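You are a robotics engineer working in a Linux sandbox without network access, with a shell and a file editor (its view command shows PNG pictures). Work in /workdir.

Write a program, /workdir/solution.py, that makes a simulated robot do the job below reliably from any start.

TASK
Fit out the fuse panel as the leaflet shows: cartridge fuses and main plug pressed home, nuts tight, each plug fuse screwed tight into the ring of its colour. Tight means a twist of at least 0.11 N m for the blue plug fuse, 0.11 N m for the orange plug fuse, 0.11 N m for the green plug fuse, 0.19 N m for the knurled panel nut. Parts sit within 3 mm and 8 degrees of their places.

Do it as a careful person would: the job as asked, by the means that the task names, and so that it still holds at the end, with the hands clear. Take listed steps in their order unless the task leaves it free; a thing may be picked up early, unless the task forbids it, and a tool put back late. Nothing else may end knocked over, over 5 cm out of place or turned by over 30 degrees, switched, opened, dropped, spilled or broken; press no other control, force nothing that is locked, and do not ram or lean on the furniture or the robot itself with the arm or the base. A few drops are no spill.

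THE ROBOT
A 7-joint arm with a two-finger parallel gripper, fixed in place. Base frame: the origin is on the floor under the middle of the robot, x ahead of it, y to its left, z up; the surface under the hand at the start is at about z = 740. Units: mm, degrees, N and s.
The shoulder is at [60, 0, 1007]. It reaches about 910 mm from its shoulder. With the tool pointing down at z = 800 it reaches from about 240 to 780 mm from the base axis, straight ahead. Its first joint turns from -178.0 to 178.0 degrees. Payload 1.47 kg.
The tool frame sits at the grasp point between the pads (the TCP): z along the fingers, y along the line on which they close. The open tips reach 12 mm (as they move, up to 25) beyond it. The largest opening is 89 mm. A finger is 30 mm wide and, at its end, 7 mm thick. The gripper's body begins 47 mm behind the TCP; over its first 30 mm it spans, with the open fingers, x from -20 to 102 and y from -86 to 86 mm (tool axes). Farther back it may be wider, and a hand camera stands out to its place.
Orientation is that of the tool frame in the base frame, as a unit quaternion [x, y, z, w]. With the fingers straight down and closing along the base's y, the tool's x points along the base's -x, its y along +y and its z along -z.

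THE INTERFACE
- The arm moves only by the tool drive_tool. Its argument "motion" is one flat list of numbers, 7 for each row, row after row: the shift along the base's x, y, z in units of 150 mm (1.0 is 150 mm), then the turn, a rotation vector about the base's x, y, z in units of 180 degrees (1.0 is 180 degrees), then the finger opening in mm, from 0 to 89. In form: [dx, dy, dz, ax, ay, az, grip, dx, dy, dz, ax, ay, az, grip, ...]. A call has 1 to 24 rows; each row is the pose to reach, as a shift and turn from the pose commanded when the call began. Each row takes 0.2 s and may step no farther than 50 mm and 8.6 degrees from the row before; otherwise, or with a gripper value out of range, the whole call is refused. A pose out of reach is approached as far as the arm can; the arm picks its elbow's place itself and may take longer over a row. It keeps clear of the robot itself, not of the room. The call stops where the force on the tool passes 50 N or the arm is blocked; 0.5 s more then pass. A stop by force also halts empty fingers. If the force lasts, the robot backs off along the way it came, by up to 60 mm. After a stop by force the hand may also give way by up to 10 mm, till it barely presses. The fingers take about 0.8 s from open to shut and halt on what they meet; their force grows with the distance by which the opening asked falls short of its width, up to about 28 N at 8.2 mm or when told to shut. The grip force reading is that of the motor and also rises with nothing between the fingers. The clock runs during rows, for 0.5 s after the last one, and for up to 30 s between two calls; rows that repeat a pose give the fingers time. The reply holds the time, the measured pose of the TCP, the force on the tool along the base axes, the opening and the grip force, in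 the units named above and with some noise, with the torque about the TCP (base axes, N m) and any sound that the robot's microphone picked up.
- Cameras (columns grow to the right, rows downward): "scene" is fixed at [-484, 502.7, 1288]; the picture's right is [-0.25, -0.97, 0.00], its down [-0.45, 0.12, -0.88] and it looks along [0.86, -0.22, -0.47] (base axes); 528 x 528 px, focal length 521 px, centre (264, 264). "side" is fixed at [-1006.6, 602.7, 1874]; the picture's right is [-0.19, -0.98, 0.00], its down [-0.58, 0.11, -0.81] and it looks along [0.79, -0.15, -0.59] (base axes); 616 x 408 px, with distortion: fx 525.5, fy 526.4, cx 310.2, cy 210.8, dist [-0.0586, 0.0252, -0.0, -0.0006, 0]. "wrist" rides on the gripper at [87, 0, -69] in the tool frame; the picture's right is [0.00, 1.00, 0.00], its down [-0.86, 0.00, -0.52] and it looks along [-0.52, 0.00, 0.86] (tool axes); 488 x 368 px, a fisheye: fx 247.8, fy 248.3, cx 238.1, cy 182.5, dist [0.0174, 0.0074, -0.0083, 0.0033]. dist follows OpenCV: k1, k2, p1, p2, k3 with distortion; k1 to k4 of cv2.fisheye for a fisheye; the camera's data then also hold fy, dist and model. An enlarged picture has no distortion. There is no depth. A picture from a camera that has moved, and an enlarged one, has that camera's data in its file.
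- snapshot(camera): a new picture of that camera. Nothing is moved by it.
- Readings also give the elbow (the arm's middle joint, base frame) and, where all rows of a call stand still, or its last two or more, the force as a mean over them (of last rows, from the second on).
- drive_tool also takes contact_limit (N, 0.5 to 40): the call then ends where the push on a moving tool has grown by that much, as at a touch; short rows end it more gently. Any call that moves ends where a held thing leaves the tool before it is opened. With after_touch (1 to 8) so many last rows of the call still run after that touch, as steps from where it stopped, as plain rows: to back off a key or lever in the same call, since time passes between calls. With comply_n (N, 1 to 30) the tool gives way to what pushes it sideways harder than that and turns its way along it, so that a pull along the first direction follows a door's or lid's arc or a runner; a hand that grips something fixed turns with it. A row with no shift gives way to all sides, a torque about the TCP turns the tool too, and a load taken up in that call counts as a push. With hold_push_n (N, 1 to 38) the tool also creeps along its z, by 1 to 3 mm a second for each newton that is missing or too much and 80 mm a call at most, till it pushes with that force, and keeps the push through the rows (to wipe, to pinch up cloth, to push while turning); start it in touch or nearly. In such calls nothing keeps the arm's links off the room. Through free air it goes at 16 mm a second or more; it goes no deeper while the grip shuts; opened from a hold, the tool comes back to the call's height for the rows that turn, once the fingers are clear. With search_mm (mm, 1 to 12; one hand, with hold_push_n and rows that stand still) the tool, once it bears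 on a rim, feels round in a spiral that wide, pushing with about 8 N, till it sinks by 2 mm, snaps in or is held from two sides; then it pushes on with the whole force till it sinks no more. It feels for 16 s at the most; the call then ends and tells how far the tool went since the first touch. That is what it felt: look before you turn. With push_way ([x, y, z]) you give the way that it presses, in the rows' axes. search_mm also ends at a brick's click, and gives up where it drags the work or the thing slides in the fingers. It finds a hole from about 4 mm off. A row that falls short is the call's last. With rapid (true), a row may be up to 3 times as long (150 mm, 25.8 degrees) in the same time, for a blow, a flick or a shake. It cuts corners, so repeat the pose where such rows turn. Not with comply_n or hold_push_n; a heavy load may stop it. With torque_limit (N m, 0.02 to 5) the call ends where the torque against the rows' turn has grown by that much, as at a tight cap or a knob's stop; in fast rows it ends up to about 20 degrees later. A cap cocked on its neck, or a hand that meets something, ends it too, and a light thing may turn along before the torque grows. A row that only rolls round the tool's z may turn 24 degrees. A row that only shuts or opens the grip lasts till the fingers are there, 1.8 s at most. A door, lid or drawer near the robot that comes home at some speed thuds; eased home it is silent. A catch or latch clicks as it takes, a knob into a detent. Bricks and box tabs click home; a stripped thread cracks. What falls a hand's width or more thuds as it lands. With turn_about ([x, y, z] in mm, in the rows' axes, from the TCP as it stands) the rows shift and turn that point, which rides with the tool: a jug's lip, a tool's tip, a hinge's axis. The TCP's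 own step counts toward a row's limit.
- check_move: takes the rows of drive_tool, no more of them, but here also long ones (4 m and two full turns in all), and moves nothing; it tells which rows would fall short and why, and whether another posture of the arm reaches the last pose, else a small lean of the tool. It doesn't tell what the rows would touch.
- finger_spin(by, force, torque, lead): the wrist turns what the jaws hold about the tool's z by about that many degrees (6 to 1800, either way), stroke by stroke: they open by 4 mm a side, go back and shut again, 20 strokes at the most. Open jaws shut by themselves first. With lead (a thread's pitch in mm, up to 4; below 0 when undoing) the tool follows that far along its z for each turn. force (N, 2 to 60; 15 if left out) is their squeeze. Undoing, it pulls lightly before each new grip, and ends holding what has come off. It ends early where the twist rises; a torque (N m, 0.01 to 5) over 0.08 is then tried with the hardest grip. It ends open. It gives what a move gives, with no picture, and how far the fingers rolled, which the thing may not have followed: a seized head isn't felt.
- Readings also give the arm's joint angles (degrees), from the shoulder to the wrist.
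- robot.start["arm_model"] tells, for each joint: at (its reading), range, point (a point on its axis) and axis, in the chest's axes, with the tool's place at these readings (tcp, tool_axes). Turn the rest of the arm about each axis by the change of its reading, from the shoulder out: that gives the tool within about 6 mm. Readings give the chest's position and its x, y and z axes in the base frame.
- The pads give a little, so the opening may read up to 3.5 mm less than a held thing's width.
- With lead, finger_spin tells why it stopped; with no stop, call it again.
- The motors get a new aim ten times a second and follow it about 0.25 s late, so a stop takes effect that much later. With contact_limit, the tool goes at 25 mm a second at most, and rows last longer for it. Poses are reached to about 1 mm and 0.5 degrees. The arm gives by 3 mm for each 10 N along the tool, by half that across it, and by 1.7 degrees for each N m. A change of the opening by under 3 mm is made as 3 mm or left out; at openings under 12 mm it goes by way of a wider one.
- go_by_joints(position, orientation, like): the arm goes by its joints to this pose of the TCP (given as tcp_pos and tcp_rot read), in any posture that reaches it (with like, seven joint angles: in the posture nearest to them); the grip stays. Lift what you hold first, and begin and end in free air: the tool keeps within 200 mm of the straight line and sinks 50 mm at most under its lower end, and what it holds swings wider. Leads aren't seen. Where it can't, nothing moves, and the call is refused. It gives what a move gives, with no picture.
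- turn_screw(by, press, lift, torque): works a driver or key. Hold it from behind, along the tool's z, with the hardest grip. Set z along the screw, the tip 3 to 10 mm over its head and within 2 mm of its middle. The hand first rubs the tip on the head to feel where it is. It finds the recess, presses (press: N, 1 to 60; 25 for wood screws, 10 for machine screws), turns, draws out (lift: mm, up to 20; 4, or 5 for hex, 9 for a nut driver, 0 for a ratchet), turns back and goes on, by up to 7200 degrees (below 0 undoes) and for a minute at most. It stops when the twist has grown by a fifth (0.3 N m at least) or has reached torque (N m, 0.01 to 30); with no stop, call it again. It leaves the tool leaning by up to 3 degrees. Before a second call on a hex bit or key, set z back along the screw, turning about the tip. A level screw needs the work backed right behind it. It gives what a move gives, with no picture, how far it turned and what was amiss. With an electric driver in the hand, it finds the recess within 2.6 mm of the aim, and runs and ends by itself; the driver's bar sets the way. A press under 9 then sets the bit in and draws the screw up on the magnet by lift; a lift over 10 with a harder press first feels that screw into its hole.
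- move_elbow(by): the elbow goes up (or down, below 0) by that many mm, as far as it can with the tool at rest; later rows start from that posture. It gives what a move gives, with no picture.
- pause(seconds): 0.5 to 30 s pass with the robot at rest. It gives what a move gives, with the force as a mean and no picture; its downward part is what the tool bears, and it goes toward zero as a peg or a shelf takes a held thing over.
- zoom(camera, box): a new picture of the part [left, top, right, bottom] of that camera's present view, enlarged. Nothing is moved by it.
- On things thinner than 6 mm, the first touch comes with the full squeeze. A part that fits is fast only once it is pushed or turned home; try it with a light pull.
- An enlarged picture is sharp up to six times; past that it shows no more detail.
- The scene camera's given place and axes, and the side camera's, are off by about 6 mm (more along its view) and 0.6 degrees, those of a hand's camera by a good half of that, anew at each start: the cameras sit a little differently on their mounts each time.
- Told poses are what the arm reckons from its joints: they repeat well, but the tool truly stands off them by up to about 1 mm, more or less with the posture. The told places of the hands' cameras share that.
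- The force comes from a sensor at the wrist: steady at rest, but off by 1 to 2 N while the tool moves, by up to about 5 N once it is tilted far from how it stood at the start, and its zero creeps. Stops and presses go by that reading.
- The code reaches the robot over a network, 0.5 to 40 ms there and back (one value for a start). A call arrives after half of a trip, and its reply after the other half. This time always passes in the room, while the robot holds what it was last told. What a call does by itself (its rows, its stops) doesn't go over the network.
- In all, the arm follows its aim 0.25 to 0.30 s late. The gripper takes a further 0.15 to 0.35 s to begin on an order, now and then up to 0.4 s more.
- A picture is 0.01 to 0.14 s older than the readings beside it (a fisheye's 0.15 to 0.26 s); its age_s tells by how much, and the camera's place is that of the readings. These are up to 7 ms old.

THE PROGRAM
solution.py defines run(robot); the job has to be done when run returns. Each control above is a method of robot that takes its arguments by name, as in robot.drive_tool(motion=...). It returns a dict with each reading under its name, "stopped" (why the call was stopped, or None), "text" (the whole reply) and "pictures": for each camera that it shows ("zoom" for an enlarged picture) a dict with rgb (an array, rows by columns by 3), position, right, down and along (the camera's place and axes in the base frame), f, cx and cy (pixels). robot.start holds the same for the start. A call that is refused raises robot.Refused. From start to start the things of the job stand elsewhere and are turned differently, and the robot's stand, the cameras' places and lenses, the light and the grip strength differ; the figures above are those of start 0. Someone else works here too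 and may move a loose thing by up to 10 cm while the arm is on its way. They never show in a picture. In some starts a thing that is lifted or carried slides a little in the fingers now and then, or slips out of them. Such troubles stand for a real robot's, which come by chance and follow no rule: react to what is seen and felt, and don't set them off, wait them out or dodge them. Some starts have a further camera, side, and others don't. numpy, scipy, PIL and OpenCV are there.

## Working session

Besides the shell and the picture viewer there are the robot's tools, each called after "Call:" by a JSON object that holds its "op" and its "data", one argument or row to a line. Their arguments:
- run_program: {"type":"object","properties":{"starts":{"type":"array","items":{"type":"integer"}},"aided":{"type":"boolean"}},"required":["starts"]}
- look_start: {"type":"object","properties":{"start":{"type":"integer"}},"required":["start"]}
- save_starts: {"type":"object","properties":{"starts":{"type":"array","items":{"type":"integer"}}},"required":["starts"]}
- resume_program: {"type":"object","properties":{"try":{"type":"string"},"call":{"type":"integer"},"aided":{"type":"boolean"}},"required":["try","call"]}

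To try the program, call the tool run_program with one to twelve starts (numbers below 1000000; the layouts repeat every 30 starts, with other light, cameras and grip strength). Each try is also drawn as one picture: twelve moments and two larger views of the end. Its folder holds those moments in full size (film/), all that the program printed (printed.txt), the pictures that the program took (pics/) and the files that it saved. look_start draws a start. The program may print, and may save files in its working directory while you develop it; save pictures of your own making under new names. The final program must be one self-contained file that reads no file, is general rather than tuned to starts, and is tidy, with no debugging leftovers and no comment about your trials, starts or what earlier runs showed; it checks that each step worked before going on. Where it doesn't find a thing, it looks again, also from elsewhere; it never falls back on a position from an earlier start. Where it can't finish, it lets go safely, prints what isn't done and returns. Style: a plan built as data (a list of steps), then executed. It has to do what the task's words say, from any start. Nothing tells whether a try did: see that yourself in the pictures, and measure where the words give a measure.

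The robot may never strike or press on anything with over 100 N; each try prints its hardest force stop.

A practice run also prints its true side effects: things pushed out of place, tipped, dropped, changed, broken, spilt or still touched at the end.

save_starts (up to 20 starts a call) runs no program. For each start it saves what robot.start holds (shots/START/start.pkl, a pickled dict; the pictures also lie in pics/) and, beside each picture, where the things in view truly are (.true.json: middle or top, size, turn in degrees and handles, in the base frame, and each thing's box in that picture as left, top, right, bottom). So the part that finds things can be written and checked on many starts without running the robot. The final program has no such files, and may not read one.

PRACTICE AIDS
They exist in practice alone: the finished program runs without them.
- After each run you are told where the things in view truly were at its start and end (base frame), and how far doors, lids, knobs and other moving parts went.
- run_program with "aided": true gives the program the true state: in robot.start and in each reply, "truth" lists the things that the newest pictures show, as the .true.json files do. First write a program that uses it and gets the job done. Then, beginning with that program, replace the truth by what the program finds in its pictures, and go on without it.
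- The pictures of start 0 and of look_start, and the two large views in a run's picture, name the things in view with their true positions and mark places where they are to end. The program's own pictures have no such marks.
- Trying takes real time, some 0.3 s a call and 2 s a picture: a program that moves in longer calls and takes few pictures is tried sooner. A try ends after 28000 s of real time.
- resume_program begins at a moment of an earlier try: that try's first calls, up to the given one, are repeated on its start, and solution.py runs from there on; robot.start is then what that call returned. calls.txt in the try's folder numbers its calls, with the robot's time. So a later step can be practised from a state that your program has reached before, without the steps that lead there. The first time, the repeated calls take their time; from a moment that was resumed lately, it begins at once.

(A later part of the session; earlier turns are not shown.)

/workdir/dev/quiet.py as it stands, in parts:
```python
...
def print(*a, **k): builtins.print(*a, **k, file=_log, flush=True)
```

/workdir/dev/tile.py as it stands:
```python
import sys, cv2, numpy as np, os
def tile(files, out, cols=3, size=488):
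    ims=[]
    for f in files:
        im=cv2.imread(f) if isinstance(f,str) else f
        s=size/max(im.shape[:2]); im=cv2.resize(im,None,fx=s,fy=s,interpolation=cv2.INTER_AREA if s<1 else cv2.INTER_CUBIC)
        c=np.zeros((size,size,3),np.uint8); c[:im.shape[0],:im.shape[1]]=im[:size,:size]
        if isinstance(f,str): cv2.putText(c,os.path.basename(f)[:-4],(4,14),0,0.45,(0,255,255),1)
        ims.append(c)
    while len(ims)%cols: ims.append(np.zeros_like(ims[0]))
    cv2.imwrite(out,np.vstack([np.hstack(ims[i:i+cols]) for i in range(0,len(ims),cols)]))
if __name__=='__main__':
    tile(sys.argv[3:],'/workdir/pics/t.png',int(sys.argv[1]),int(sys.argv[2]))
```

View /workdir/pics/s0.png

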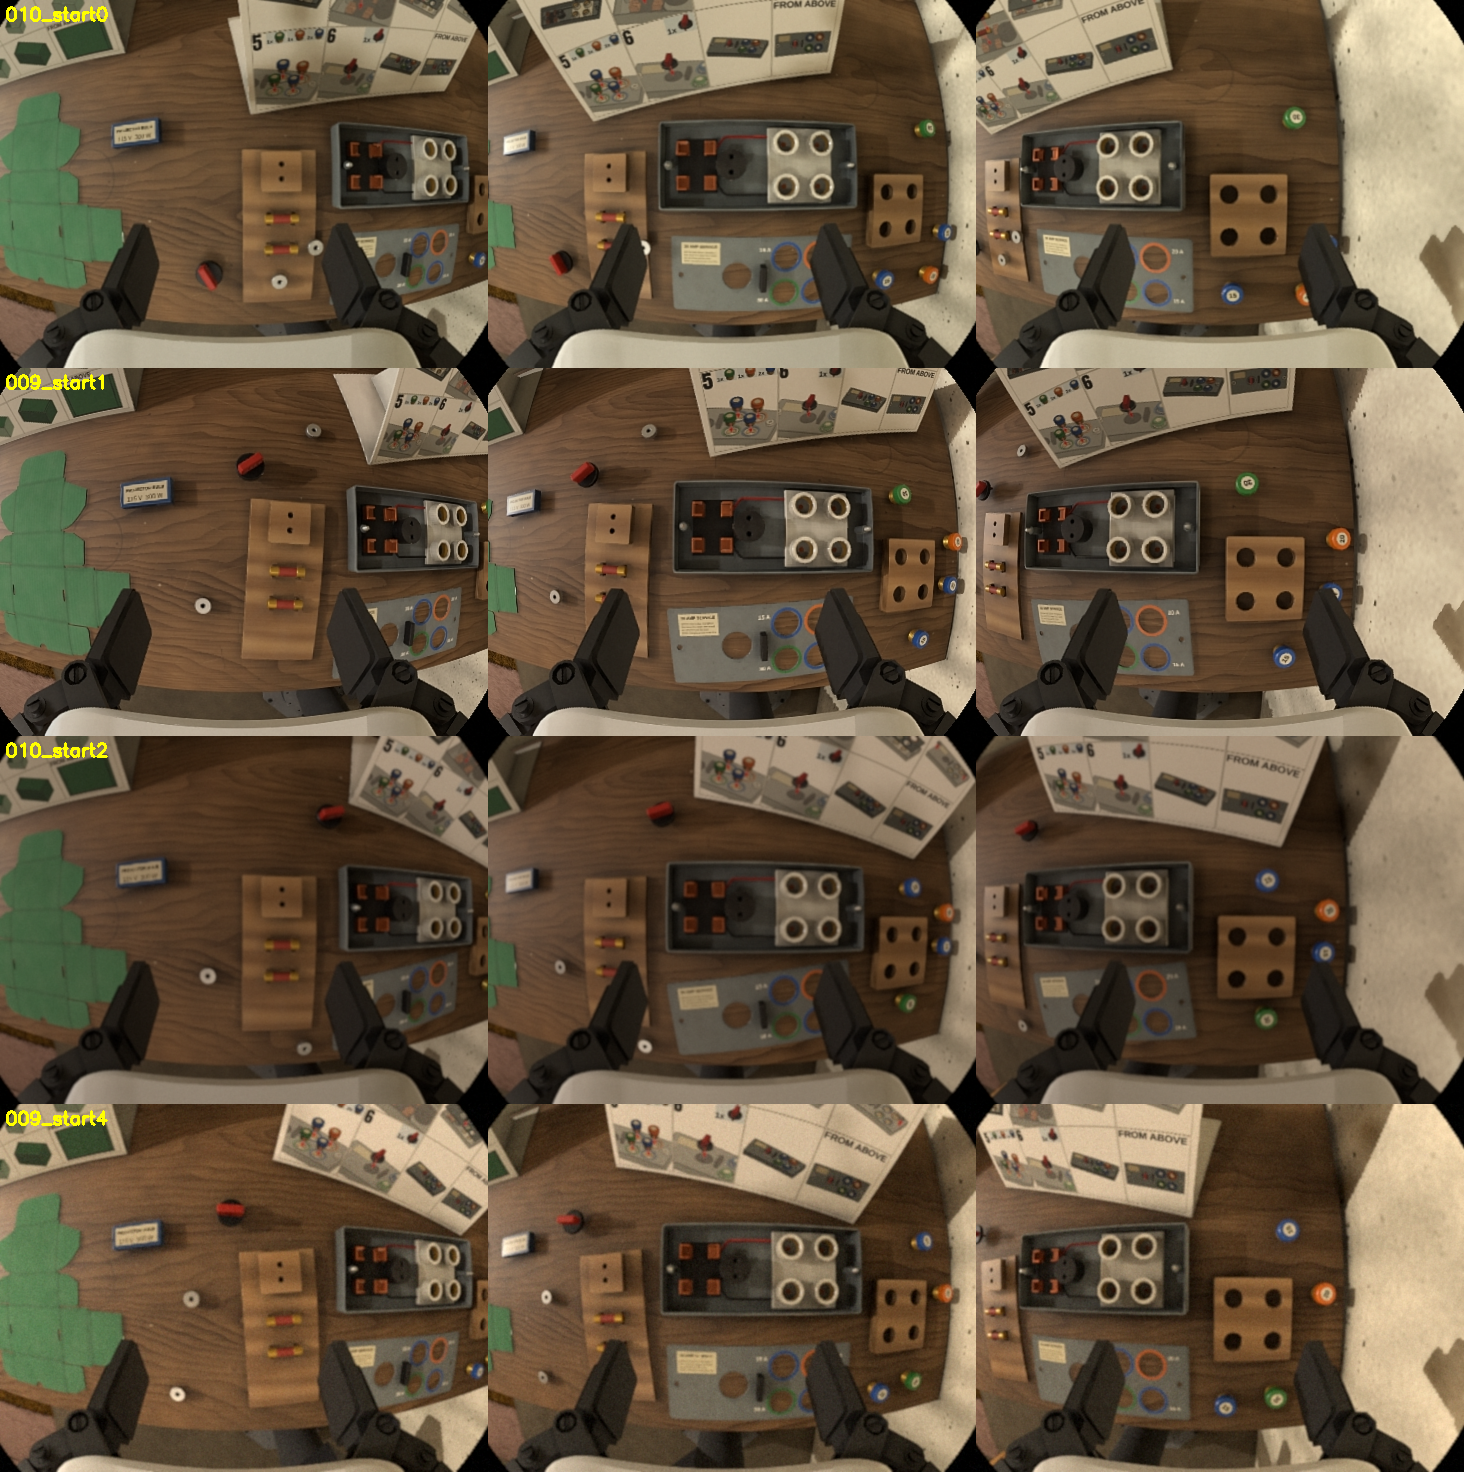

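View /workdir/pics/t.png

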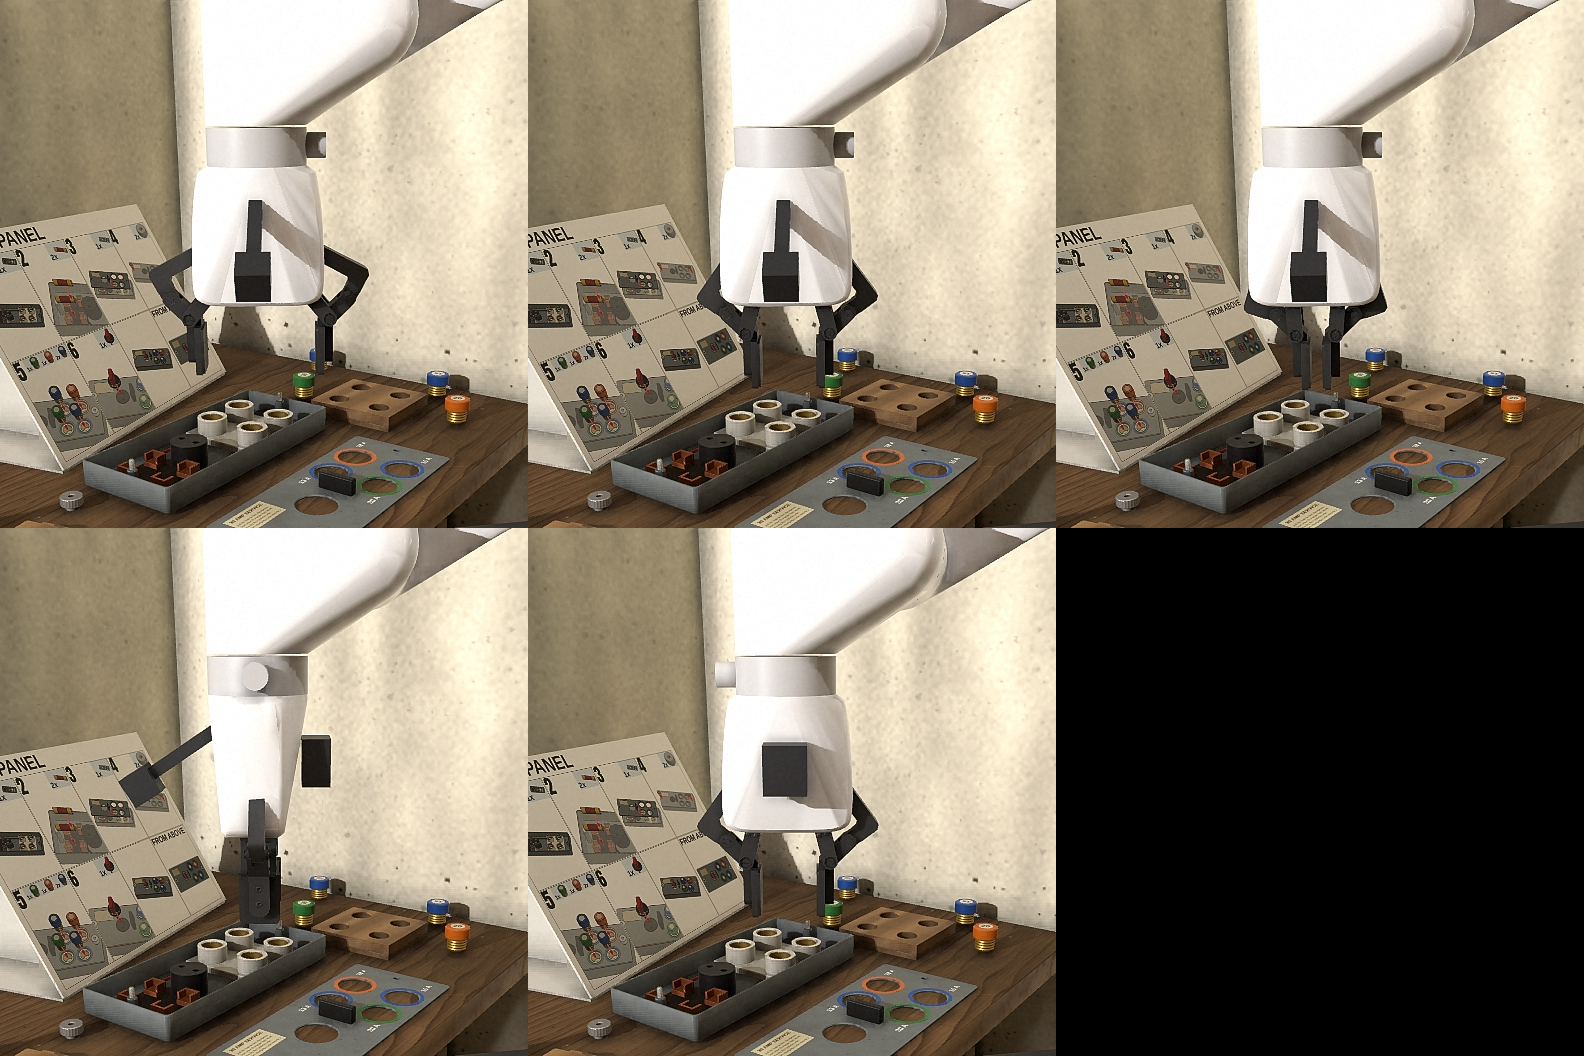

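View /workdir/pics/s1.png

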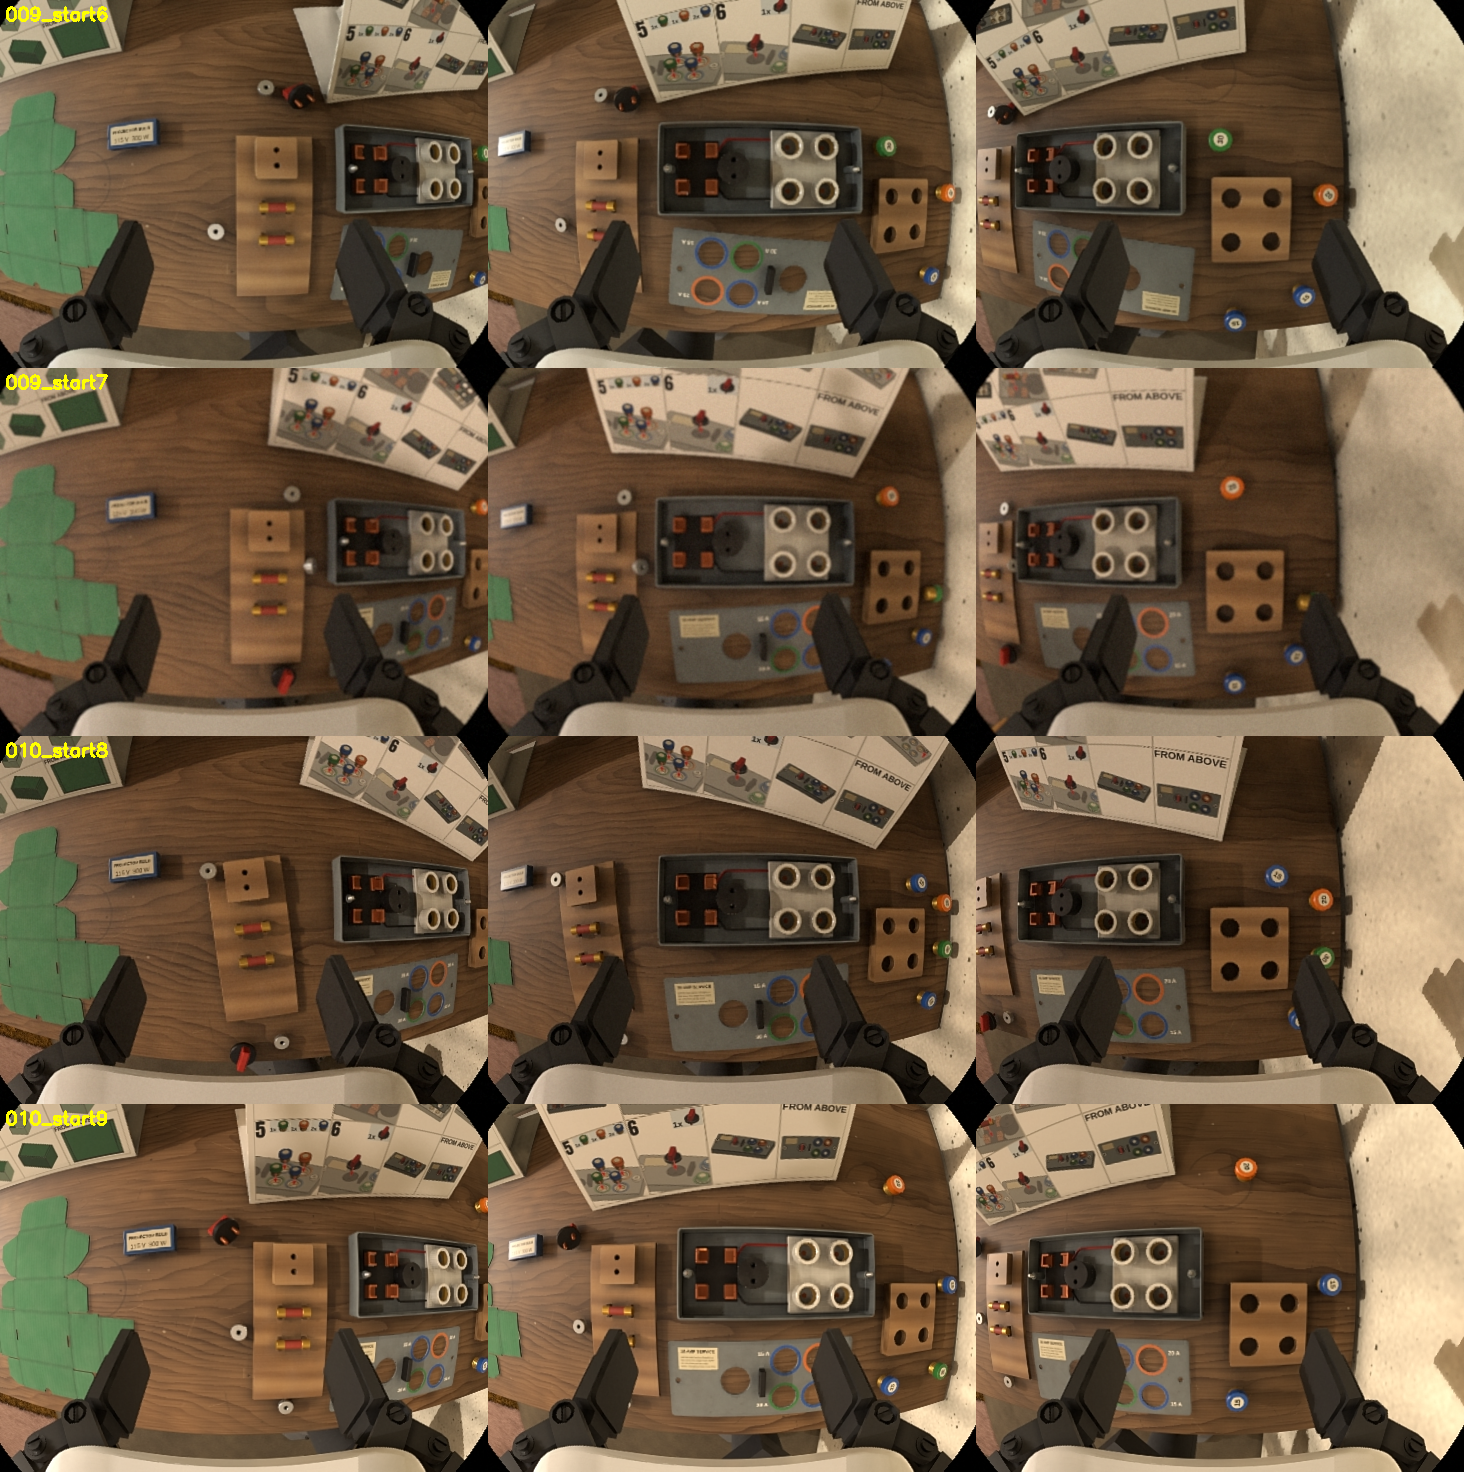

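View /workdir/pics/s2.png

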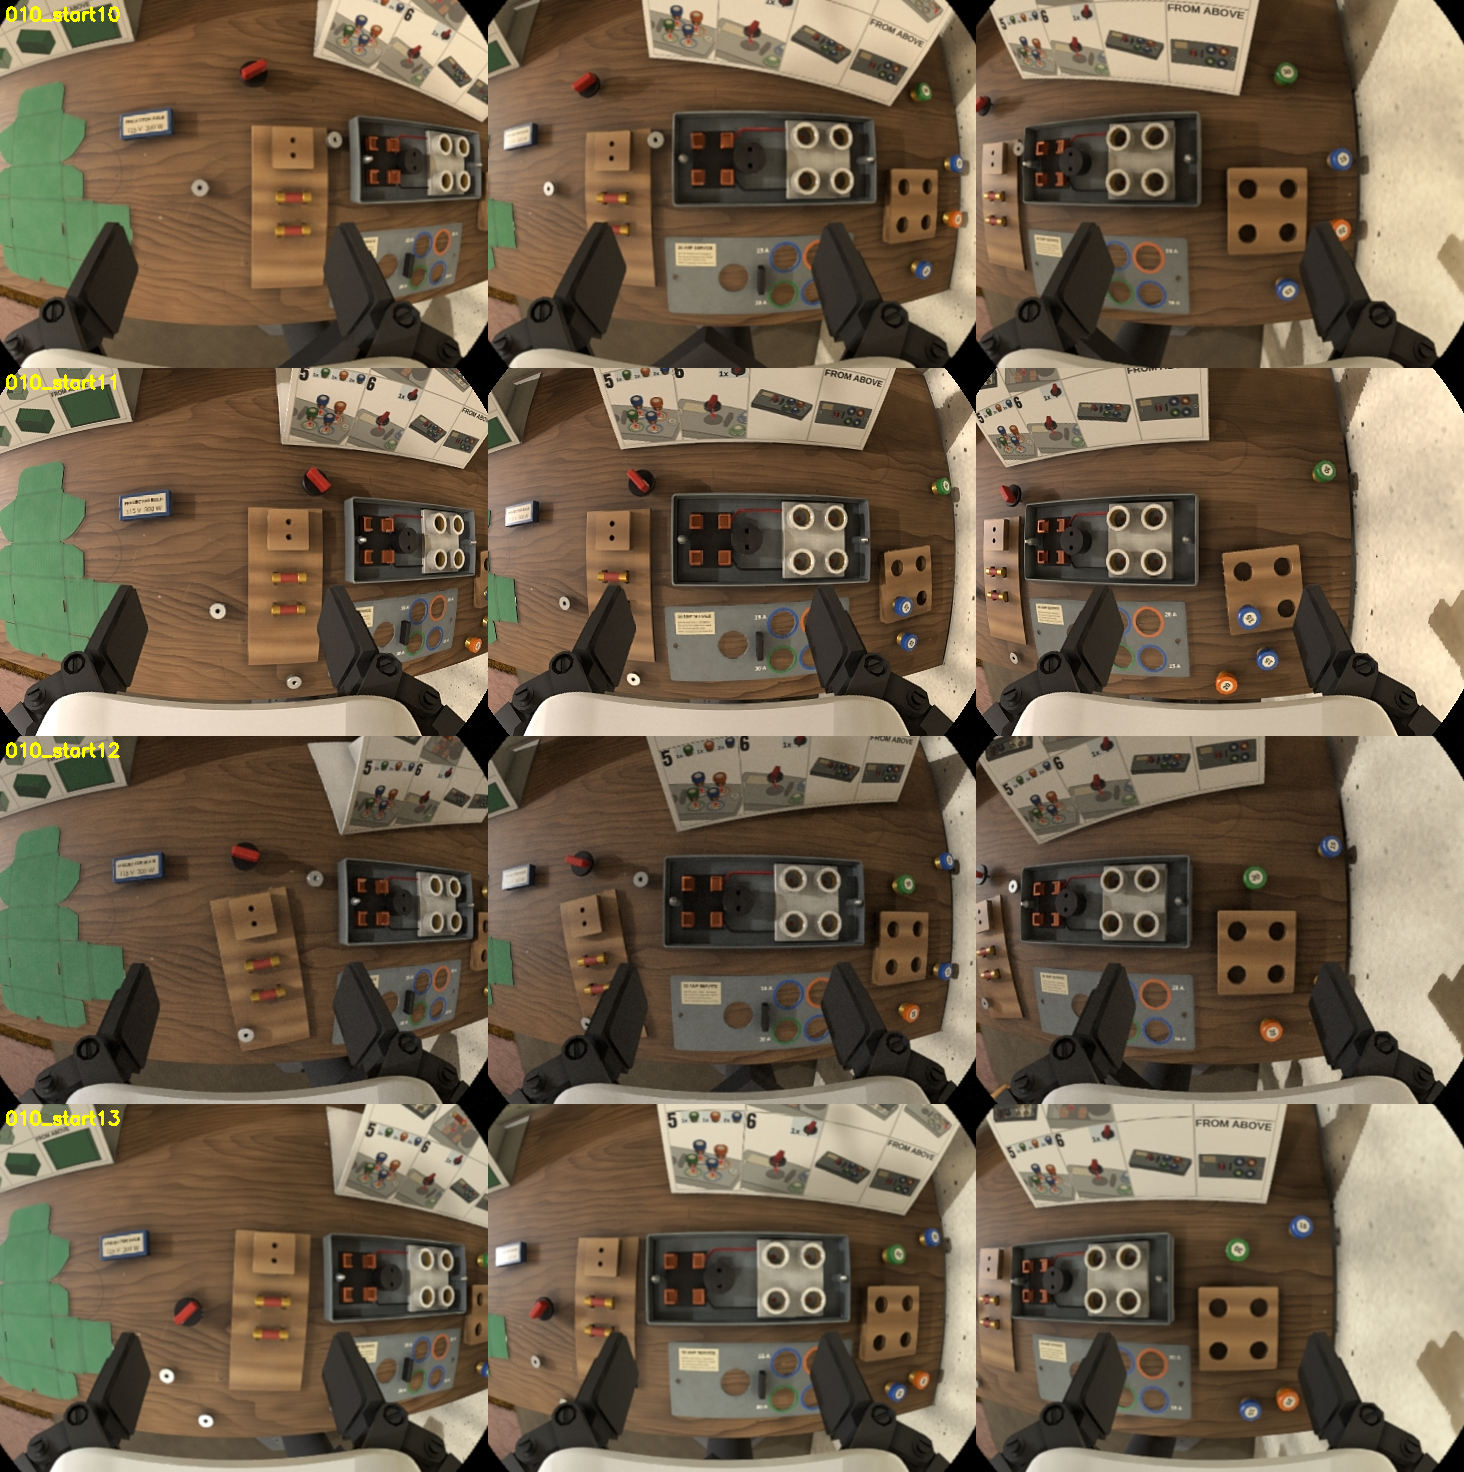

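View /workdir/pics/s3.png

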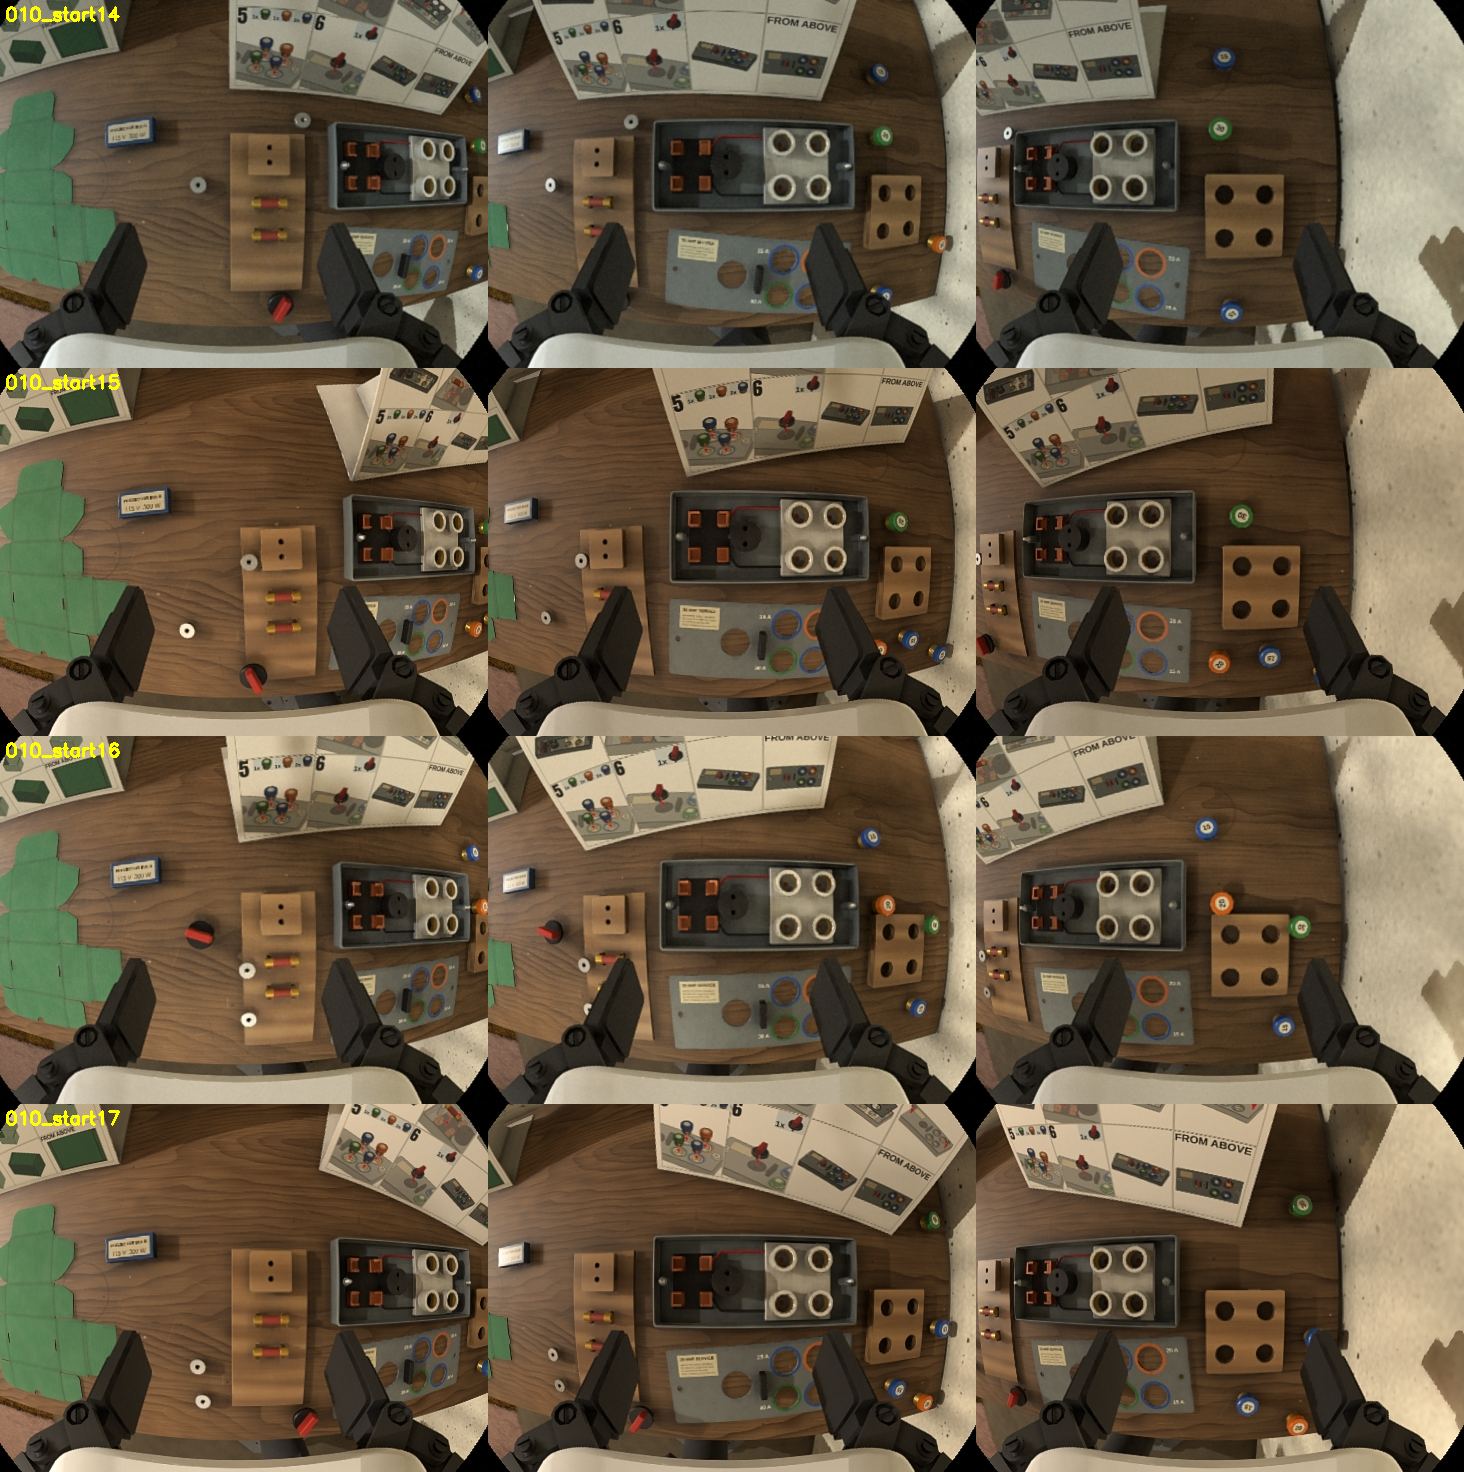

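```bash
cd /workdir && cat > dev/v2.py <<'E'
import pickle,glob,cv2,numpy as np,sys
sys.path.insert(0,'dev')
from tile import tile
fs=sorted(glob.glob('runs/009*/data.pkl')+glob.glob('runs/010*/data.pkl'),key=lambda f:int(f.split('start')[1].split('/')[0]))
ims=[]
for f in fs:
    D=pickle.load(open(f,'rb'))
    L=[v for v in D['views'] if len(v)==4 and 'cover' not in v[0]]
    L.sort(key=lambda v:v[0].split()[-1]+v[0])
    row=[]
    for v in L:
        im=v[2]['rgb'][:,:,::-1].copy(); cv2.putText(im,f.split('start')[1].split('/')[0],(5,50),0,1.8,(0,255,255),4); row.append(im)
    while len(row)<9: row.append(np.zeros((488,488,3),np.uint8))
    ims+=row[:9]
tile(ims[:72],'pics/s0.png',9,180); tile(ims[72:],'pics/s1.png',9,180)
E
python3 dev/v2.py
```

```text
(no output)
```

View /workdir/pics/s0.png

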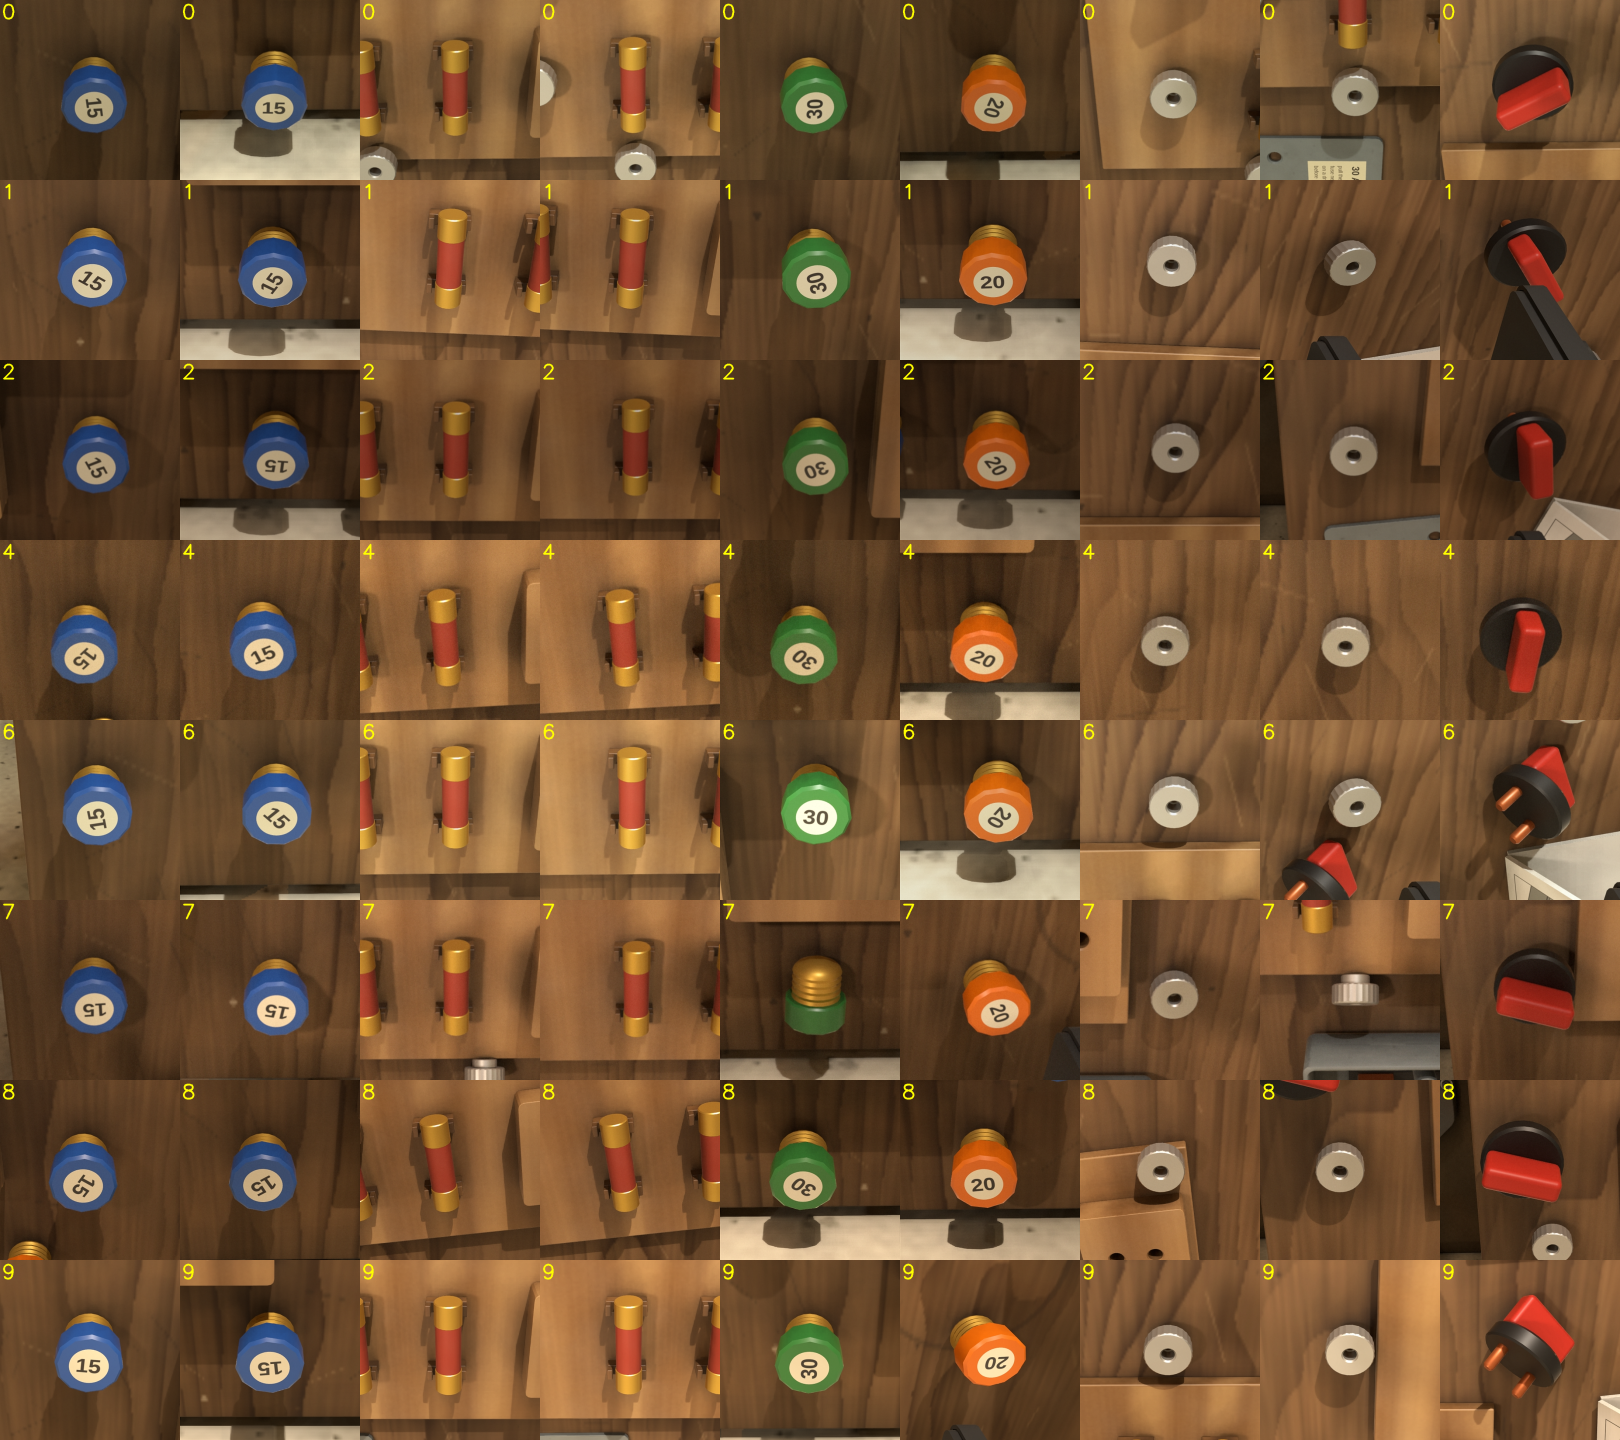

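View /workdir/pics/s1.png

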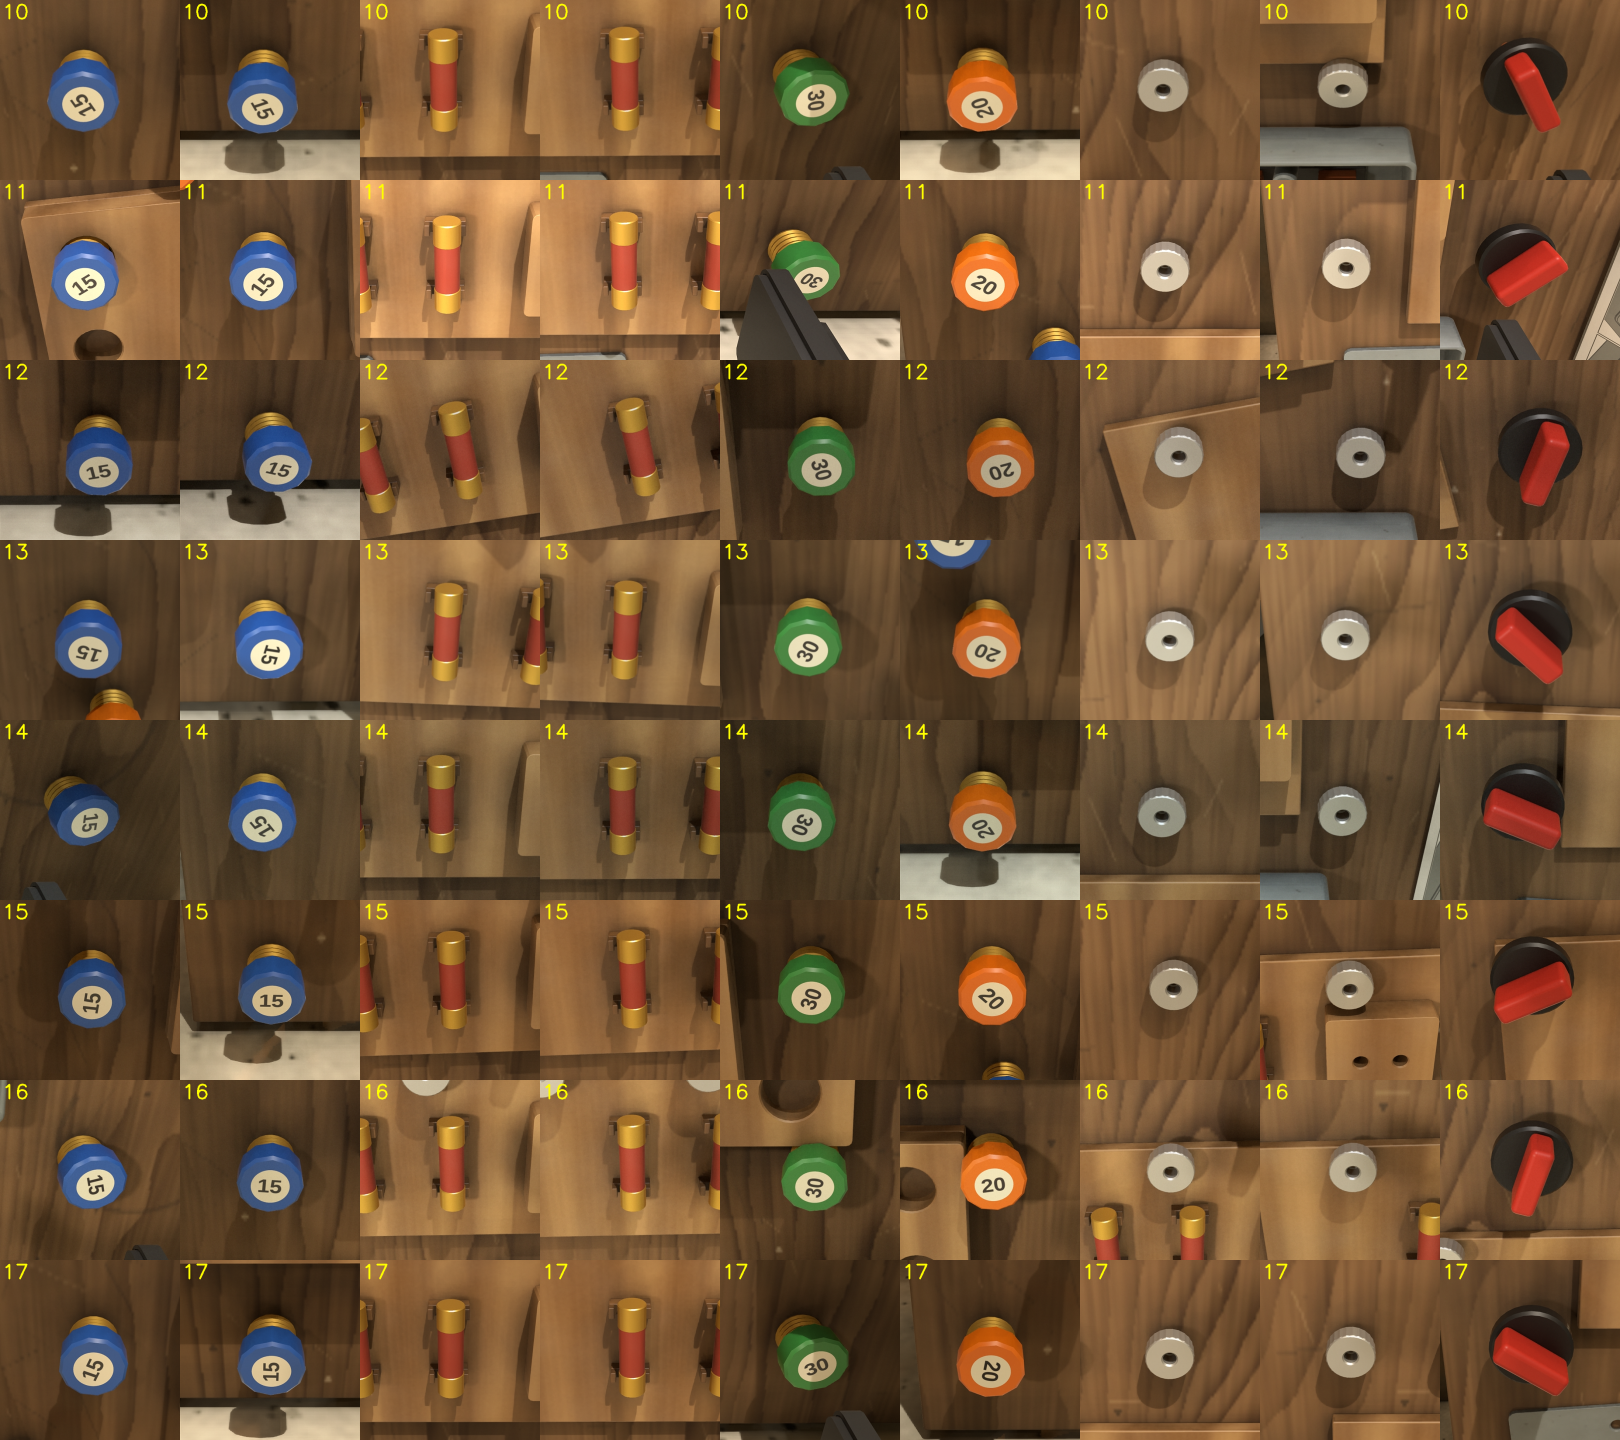

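```bash
cd /workdir && cat > dev/data.py <<'E'
import pickle,glob,numpy as np
from scipy.spatial.transform import Rotation as Rot
fs=sorted(glob.glob('/workdir/runs/009*/data.pkl')+glob.glob('/workdir/runs/010*/data.pkl'),key=lambda f:int(f.split('start')[1].split('/')[0]))
DS={int(f.split('start')[1].split('/')[0]):f for f in fs}
def load(k): return pickle.load(open(DS[k],'rb'))
def th(D,name): return [t for t in D['truth'] if t['name']==name]
E
cat > dev/v3.py <<'E'
import sys; sys.path.insert(0,'dev')
from data import *
for k in DS:
    D=load(k); P=th(D,'fuse panel')[0]; O=np.array(P['centre']); O[2]=740; R=Rot.from_euler('z',P['yaw'],degrees=True).as_matrix()
    s=f"{k} O{O[:2]} y{P['yaw']} base{np.round(-O@R)[:2]} | "
    for t in sorted(D['truth'],key=lambda t:t['name'].split()[-1]):
        if t['name'] in('fuse panel','cartridge fuse','panel cover') or 'block' in t['name'] or 'board' in t['name'] or 'bulb' in t['name'] or 'mailer' in t['name']: continue
        q=np.round((np.array(t['centre'])-O)@R).astype(int)
        s+=f"{t['name'].split()[0][:2]}{tuple(int(v) for v in q)}r{np.hypot(t['centre'][0]-60,t['centre'][1]):.0f}"+(f"T{t['tilt']}" if t['tilt'] else '')+(f"Y{t['yaw']-P['yaw']:.0f}" if 'leaf' in t['name'] or 'main' in t['name'] else '')+' '
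    print(s)
print({t['name']:t['size'] for t in D['truth']})
E
python3 dev/v3.py
```

```text
0 O[463. 421.] y-45.0 base[ -30. -625.] | bl(226, -197, 18)r440 or(348, -208, 18)r503 gr(322, 73, 18)r725 bl(375, -124, 18)r584 fu(-95, 217, 133)r807Y11 kn(-183, -128, 15)r495 kn(-240, -182, 15)r474 ma(-349, -168, 22)r550Y210 
1 O[675.  20.] y-90.0 base[  20. -675.] | bl(353, -98, 18)r615 or(365, -15, 18)r692 gr(221, 62, 18)r706 bl(282, -195, 18)r495 fu(80, 254, 133)r871Y13 kn(-204, 161, 7)r808 kn(-378, -117, 7)r638 ma(-309, 91, 22)r779Y125 
2 O[499. 385.] y-45.0 base[ -81. -625.] | bl(354, -68, 18)r647 or(360, -4, 18)r703 gr(265, -169, 18)r513 bl(262, 39, 18)r690 fu(105, 237, 133)r832Y-12 kn(-203, -235, 7)r384 kn(-361, -105, 7)r576 ma(-169, 149, 22)r743Y-74 
4 O[499. 385.] y-45.0 base[ -81. -625.] | bl(209, -209, 18)r448 or(359, -36, 18)r675 gr(286, -197, 18)r504 bl(301, 57, 18)r724 fu(-25, 226, 133)r809Y-14 kn(-407, -199, 7)r532 kn(-380, -46, 7)r636 ma(-320, 84, 22)r724Y-94 
6 O[534. 279.] y-45.0 base[-180. -575.] | bl(335, -197, 18)r580 or(363, -39, 18)r703 gr(203, 39, 18)r665 bl(227, -234, 18)r471 fu(21, 244, 133)r792Y12 kn(-339, -93, 7)r483 kn(-263, 124, 7)r669 ma(-211, 112, 18)r649T125Y116 
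7 O[605. 350.] y-45.0 base[-180. -675.] | bl(331, -178, 18)r653 or(230, 78, 18)r801 gr(352, -96, 15)r727T80 bl(235, -223, 18)r554 fu(-28, 231, 133)r871Y-6 kn(-213, 73, 7)r710 kn(-185, -39, 11)r596T53 ma(-221, -223, 22)r419Y-16 
8 O[499. 385.] y-45.0 base[ -81. -625.] | bl(328, -187, 18)r539 or(360, -2, 18)r704 gr(363, -90, 18)r635 bl(288, 32, 18)r696 fu(31, 239, 133)r825Y-15 kn(-235, -230, 7)r404 kn(-348, 42, 15)r698 ma(-298, -247, 22)r424Y165 
9 O[392. 421.] y-45.0 base[  21. -575.] | bl(345, -16, 18)r589 or(217, 161, 18)r710 gr(337, -183, 18)r444 bl(204, -191, 18)r369 fu(-115, 233, 133)r786Y7 kn(-255, -214, 7)r450 kn(-330, -86, 7)r595 ma(-351, 65, 18)r727T125Y-48 
10 O[463. 350.] y-45.0 base[ -80. -575.] | bl(281, -194, 18)r464 or(361, -105, 18)r584 gr(281, 129, 18)r734 bl(362, 0, 18)r666 fu(21, 231, 133)r765Y-10 kn(-183, 30, 9)r581T11 kn(-384, -42, 7)r601 ma(-305, 129, 22)r713Y-60 
11 O[534. 491.] y-45.0 base[ -30. -725.] | bl(225, -110, 26)r610 or(194, -223, 18)r495 gr(349, 107, 18)r859 bl(257, -182, 18)r557 fu(-44, 255, 133)r939Y1 kn(-355, -106, 7)r683 kn(-232, -233, 7)r511 ma(-205, 89, 22)r801Y223 
12 O[392. 421.] y-45.0 base[  21. -575.] | bl(361, -126, 18)r504 or(275, -196, 18)r398 gr(245, 33, 18)r594 bl(369, 88, 18)r692 fu(45, 252, 133)r785Y13 kn(-194, 35, 7)r623 kn(-300, -205, 15)r489 ma(-301, 66, 22)r701Y-106 
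13 O[463. 421.] y-45.0 base[ -30. -625.] | bl(269, -203, 18)r458 or(328, -188, 18)r505 gr(249, 40, 18)r666 bl(345, 76, 18)r738 fu(92, 225, 133)r811Y-3 kn(-342, -231, 7)r499 kn(-401, -153, 7)r596 ma(-361, -49, 22)r651Y133 
14 O[392. 421.] y-45.0 base[  21. -575.] | bl(233, -226, 18)r351 or(366, -144, 18)r493 gr(214, 52, 18)r603 bl(221, 165, 18)r716 fu(-96, 212, 133)r761Y-2 kn(-195, 71, 7)r656 kn(-356, -29, 7)r655 ma(-228, -222, 22)r425Y-26 
15 O[463. 491.] y-45.0 base[  20. -675.] | bl(264, -180, 18)r495 or(187, -188, 18)r461 gr(218, 30, 18)r680 bl(363, -228, 18)r503 fu(49, 237, 133)r869Y13 kn(-402, -143, 7)r674 kn(-306, -36, 15)r701 ma(-299, -214, 30)r552Y26 
16 O[534. 350.] y-45.0 base[-130. -625.] | bl(304, -187, 18)r557 or(206, 1, 19)r654T3 gr(322, -32, 19)r686T3 bl(185, 114, 18)r748 fu(-111, 230, 133)r813Y10 kn(-292, -97, 15)r527 kn(-289, -176, 15)r454 ma(-361, -44, 22)r604Y-107 
17 O[534. 350.] y-45.0 base[-130. -625.] | bl(359, -87, 18)r667 or(338, -233, 18)r551 gr(336, 114, 18)r815 bl(255, -188, 18)r522 fu(66, 229, 133)r826Y-15 kn(-354, -190, 7)r474 kn(-361, -130, 7)r528 ma(-188, -225, 22)r372Y146 Traceback (most recent call last):
  File "/workdir/dev/v3.py", line 11, in <module>
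    print({t['name']:t['size'] for t in D['truth']})
                     ~^^^^^^^^
KeyError: 'size'
```

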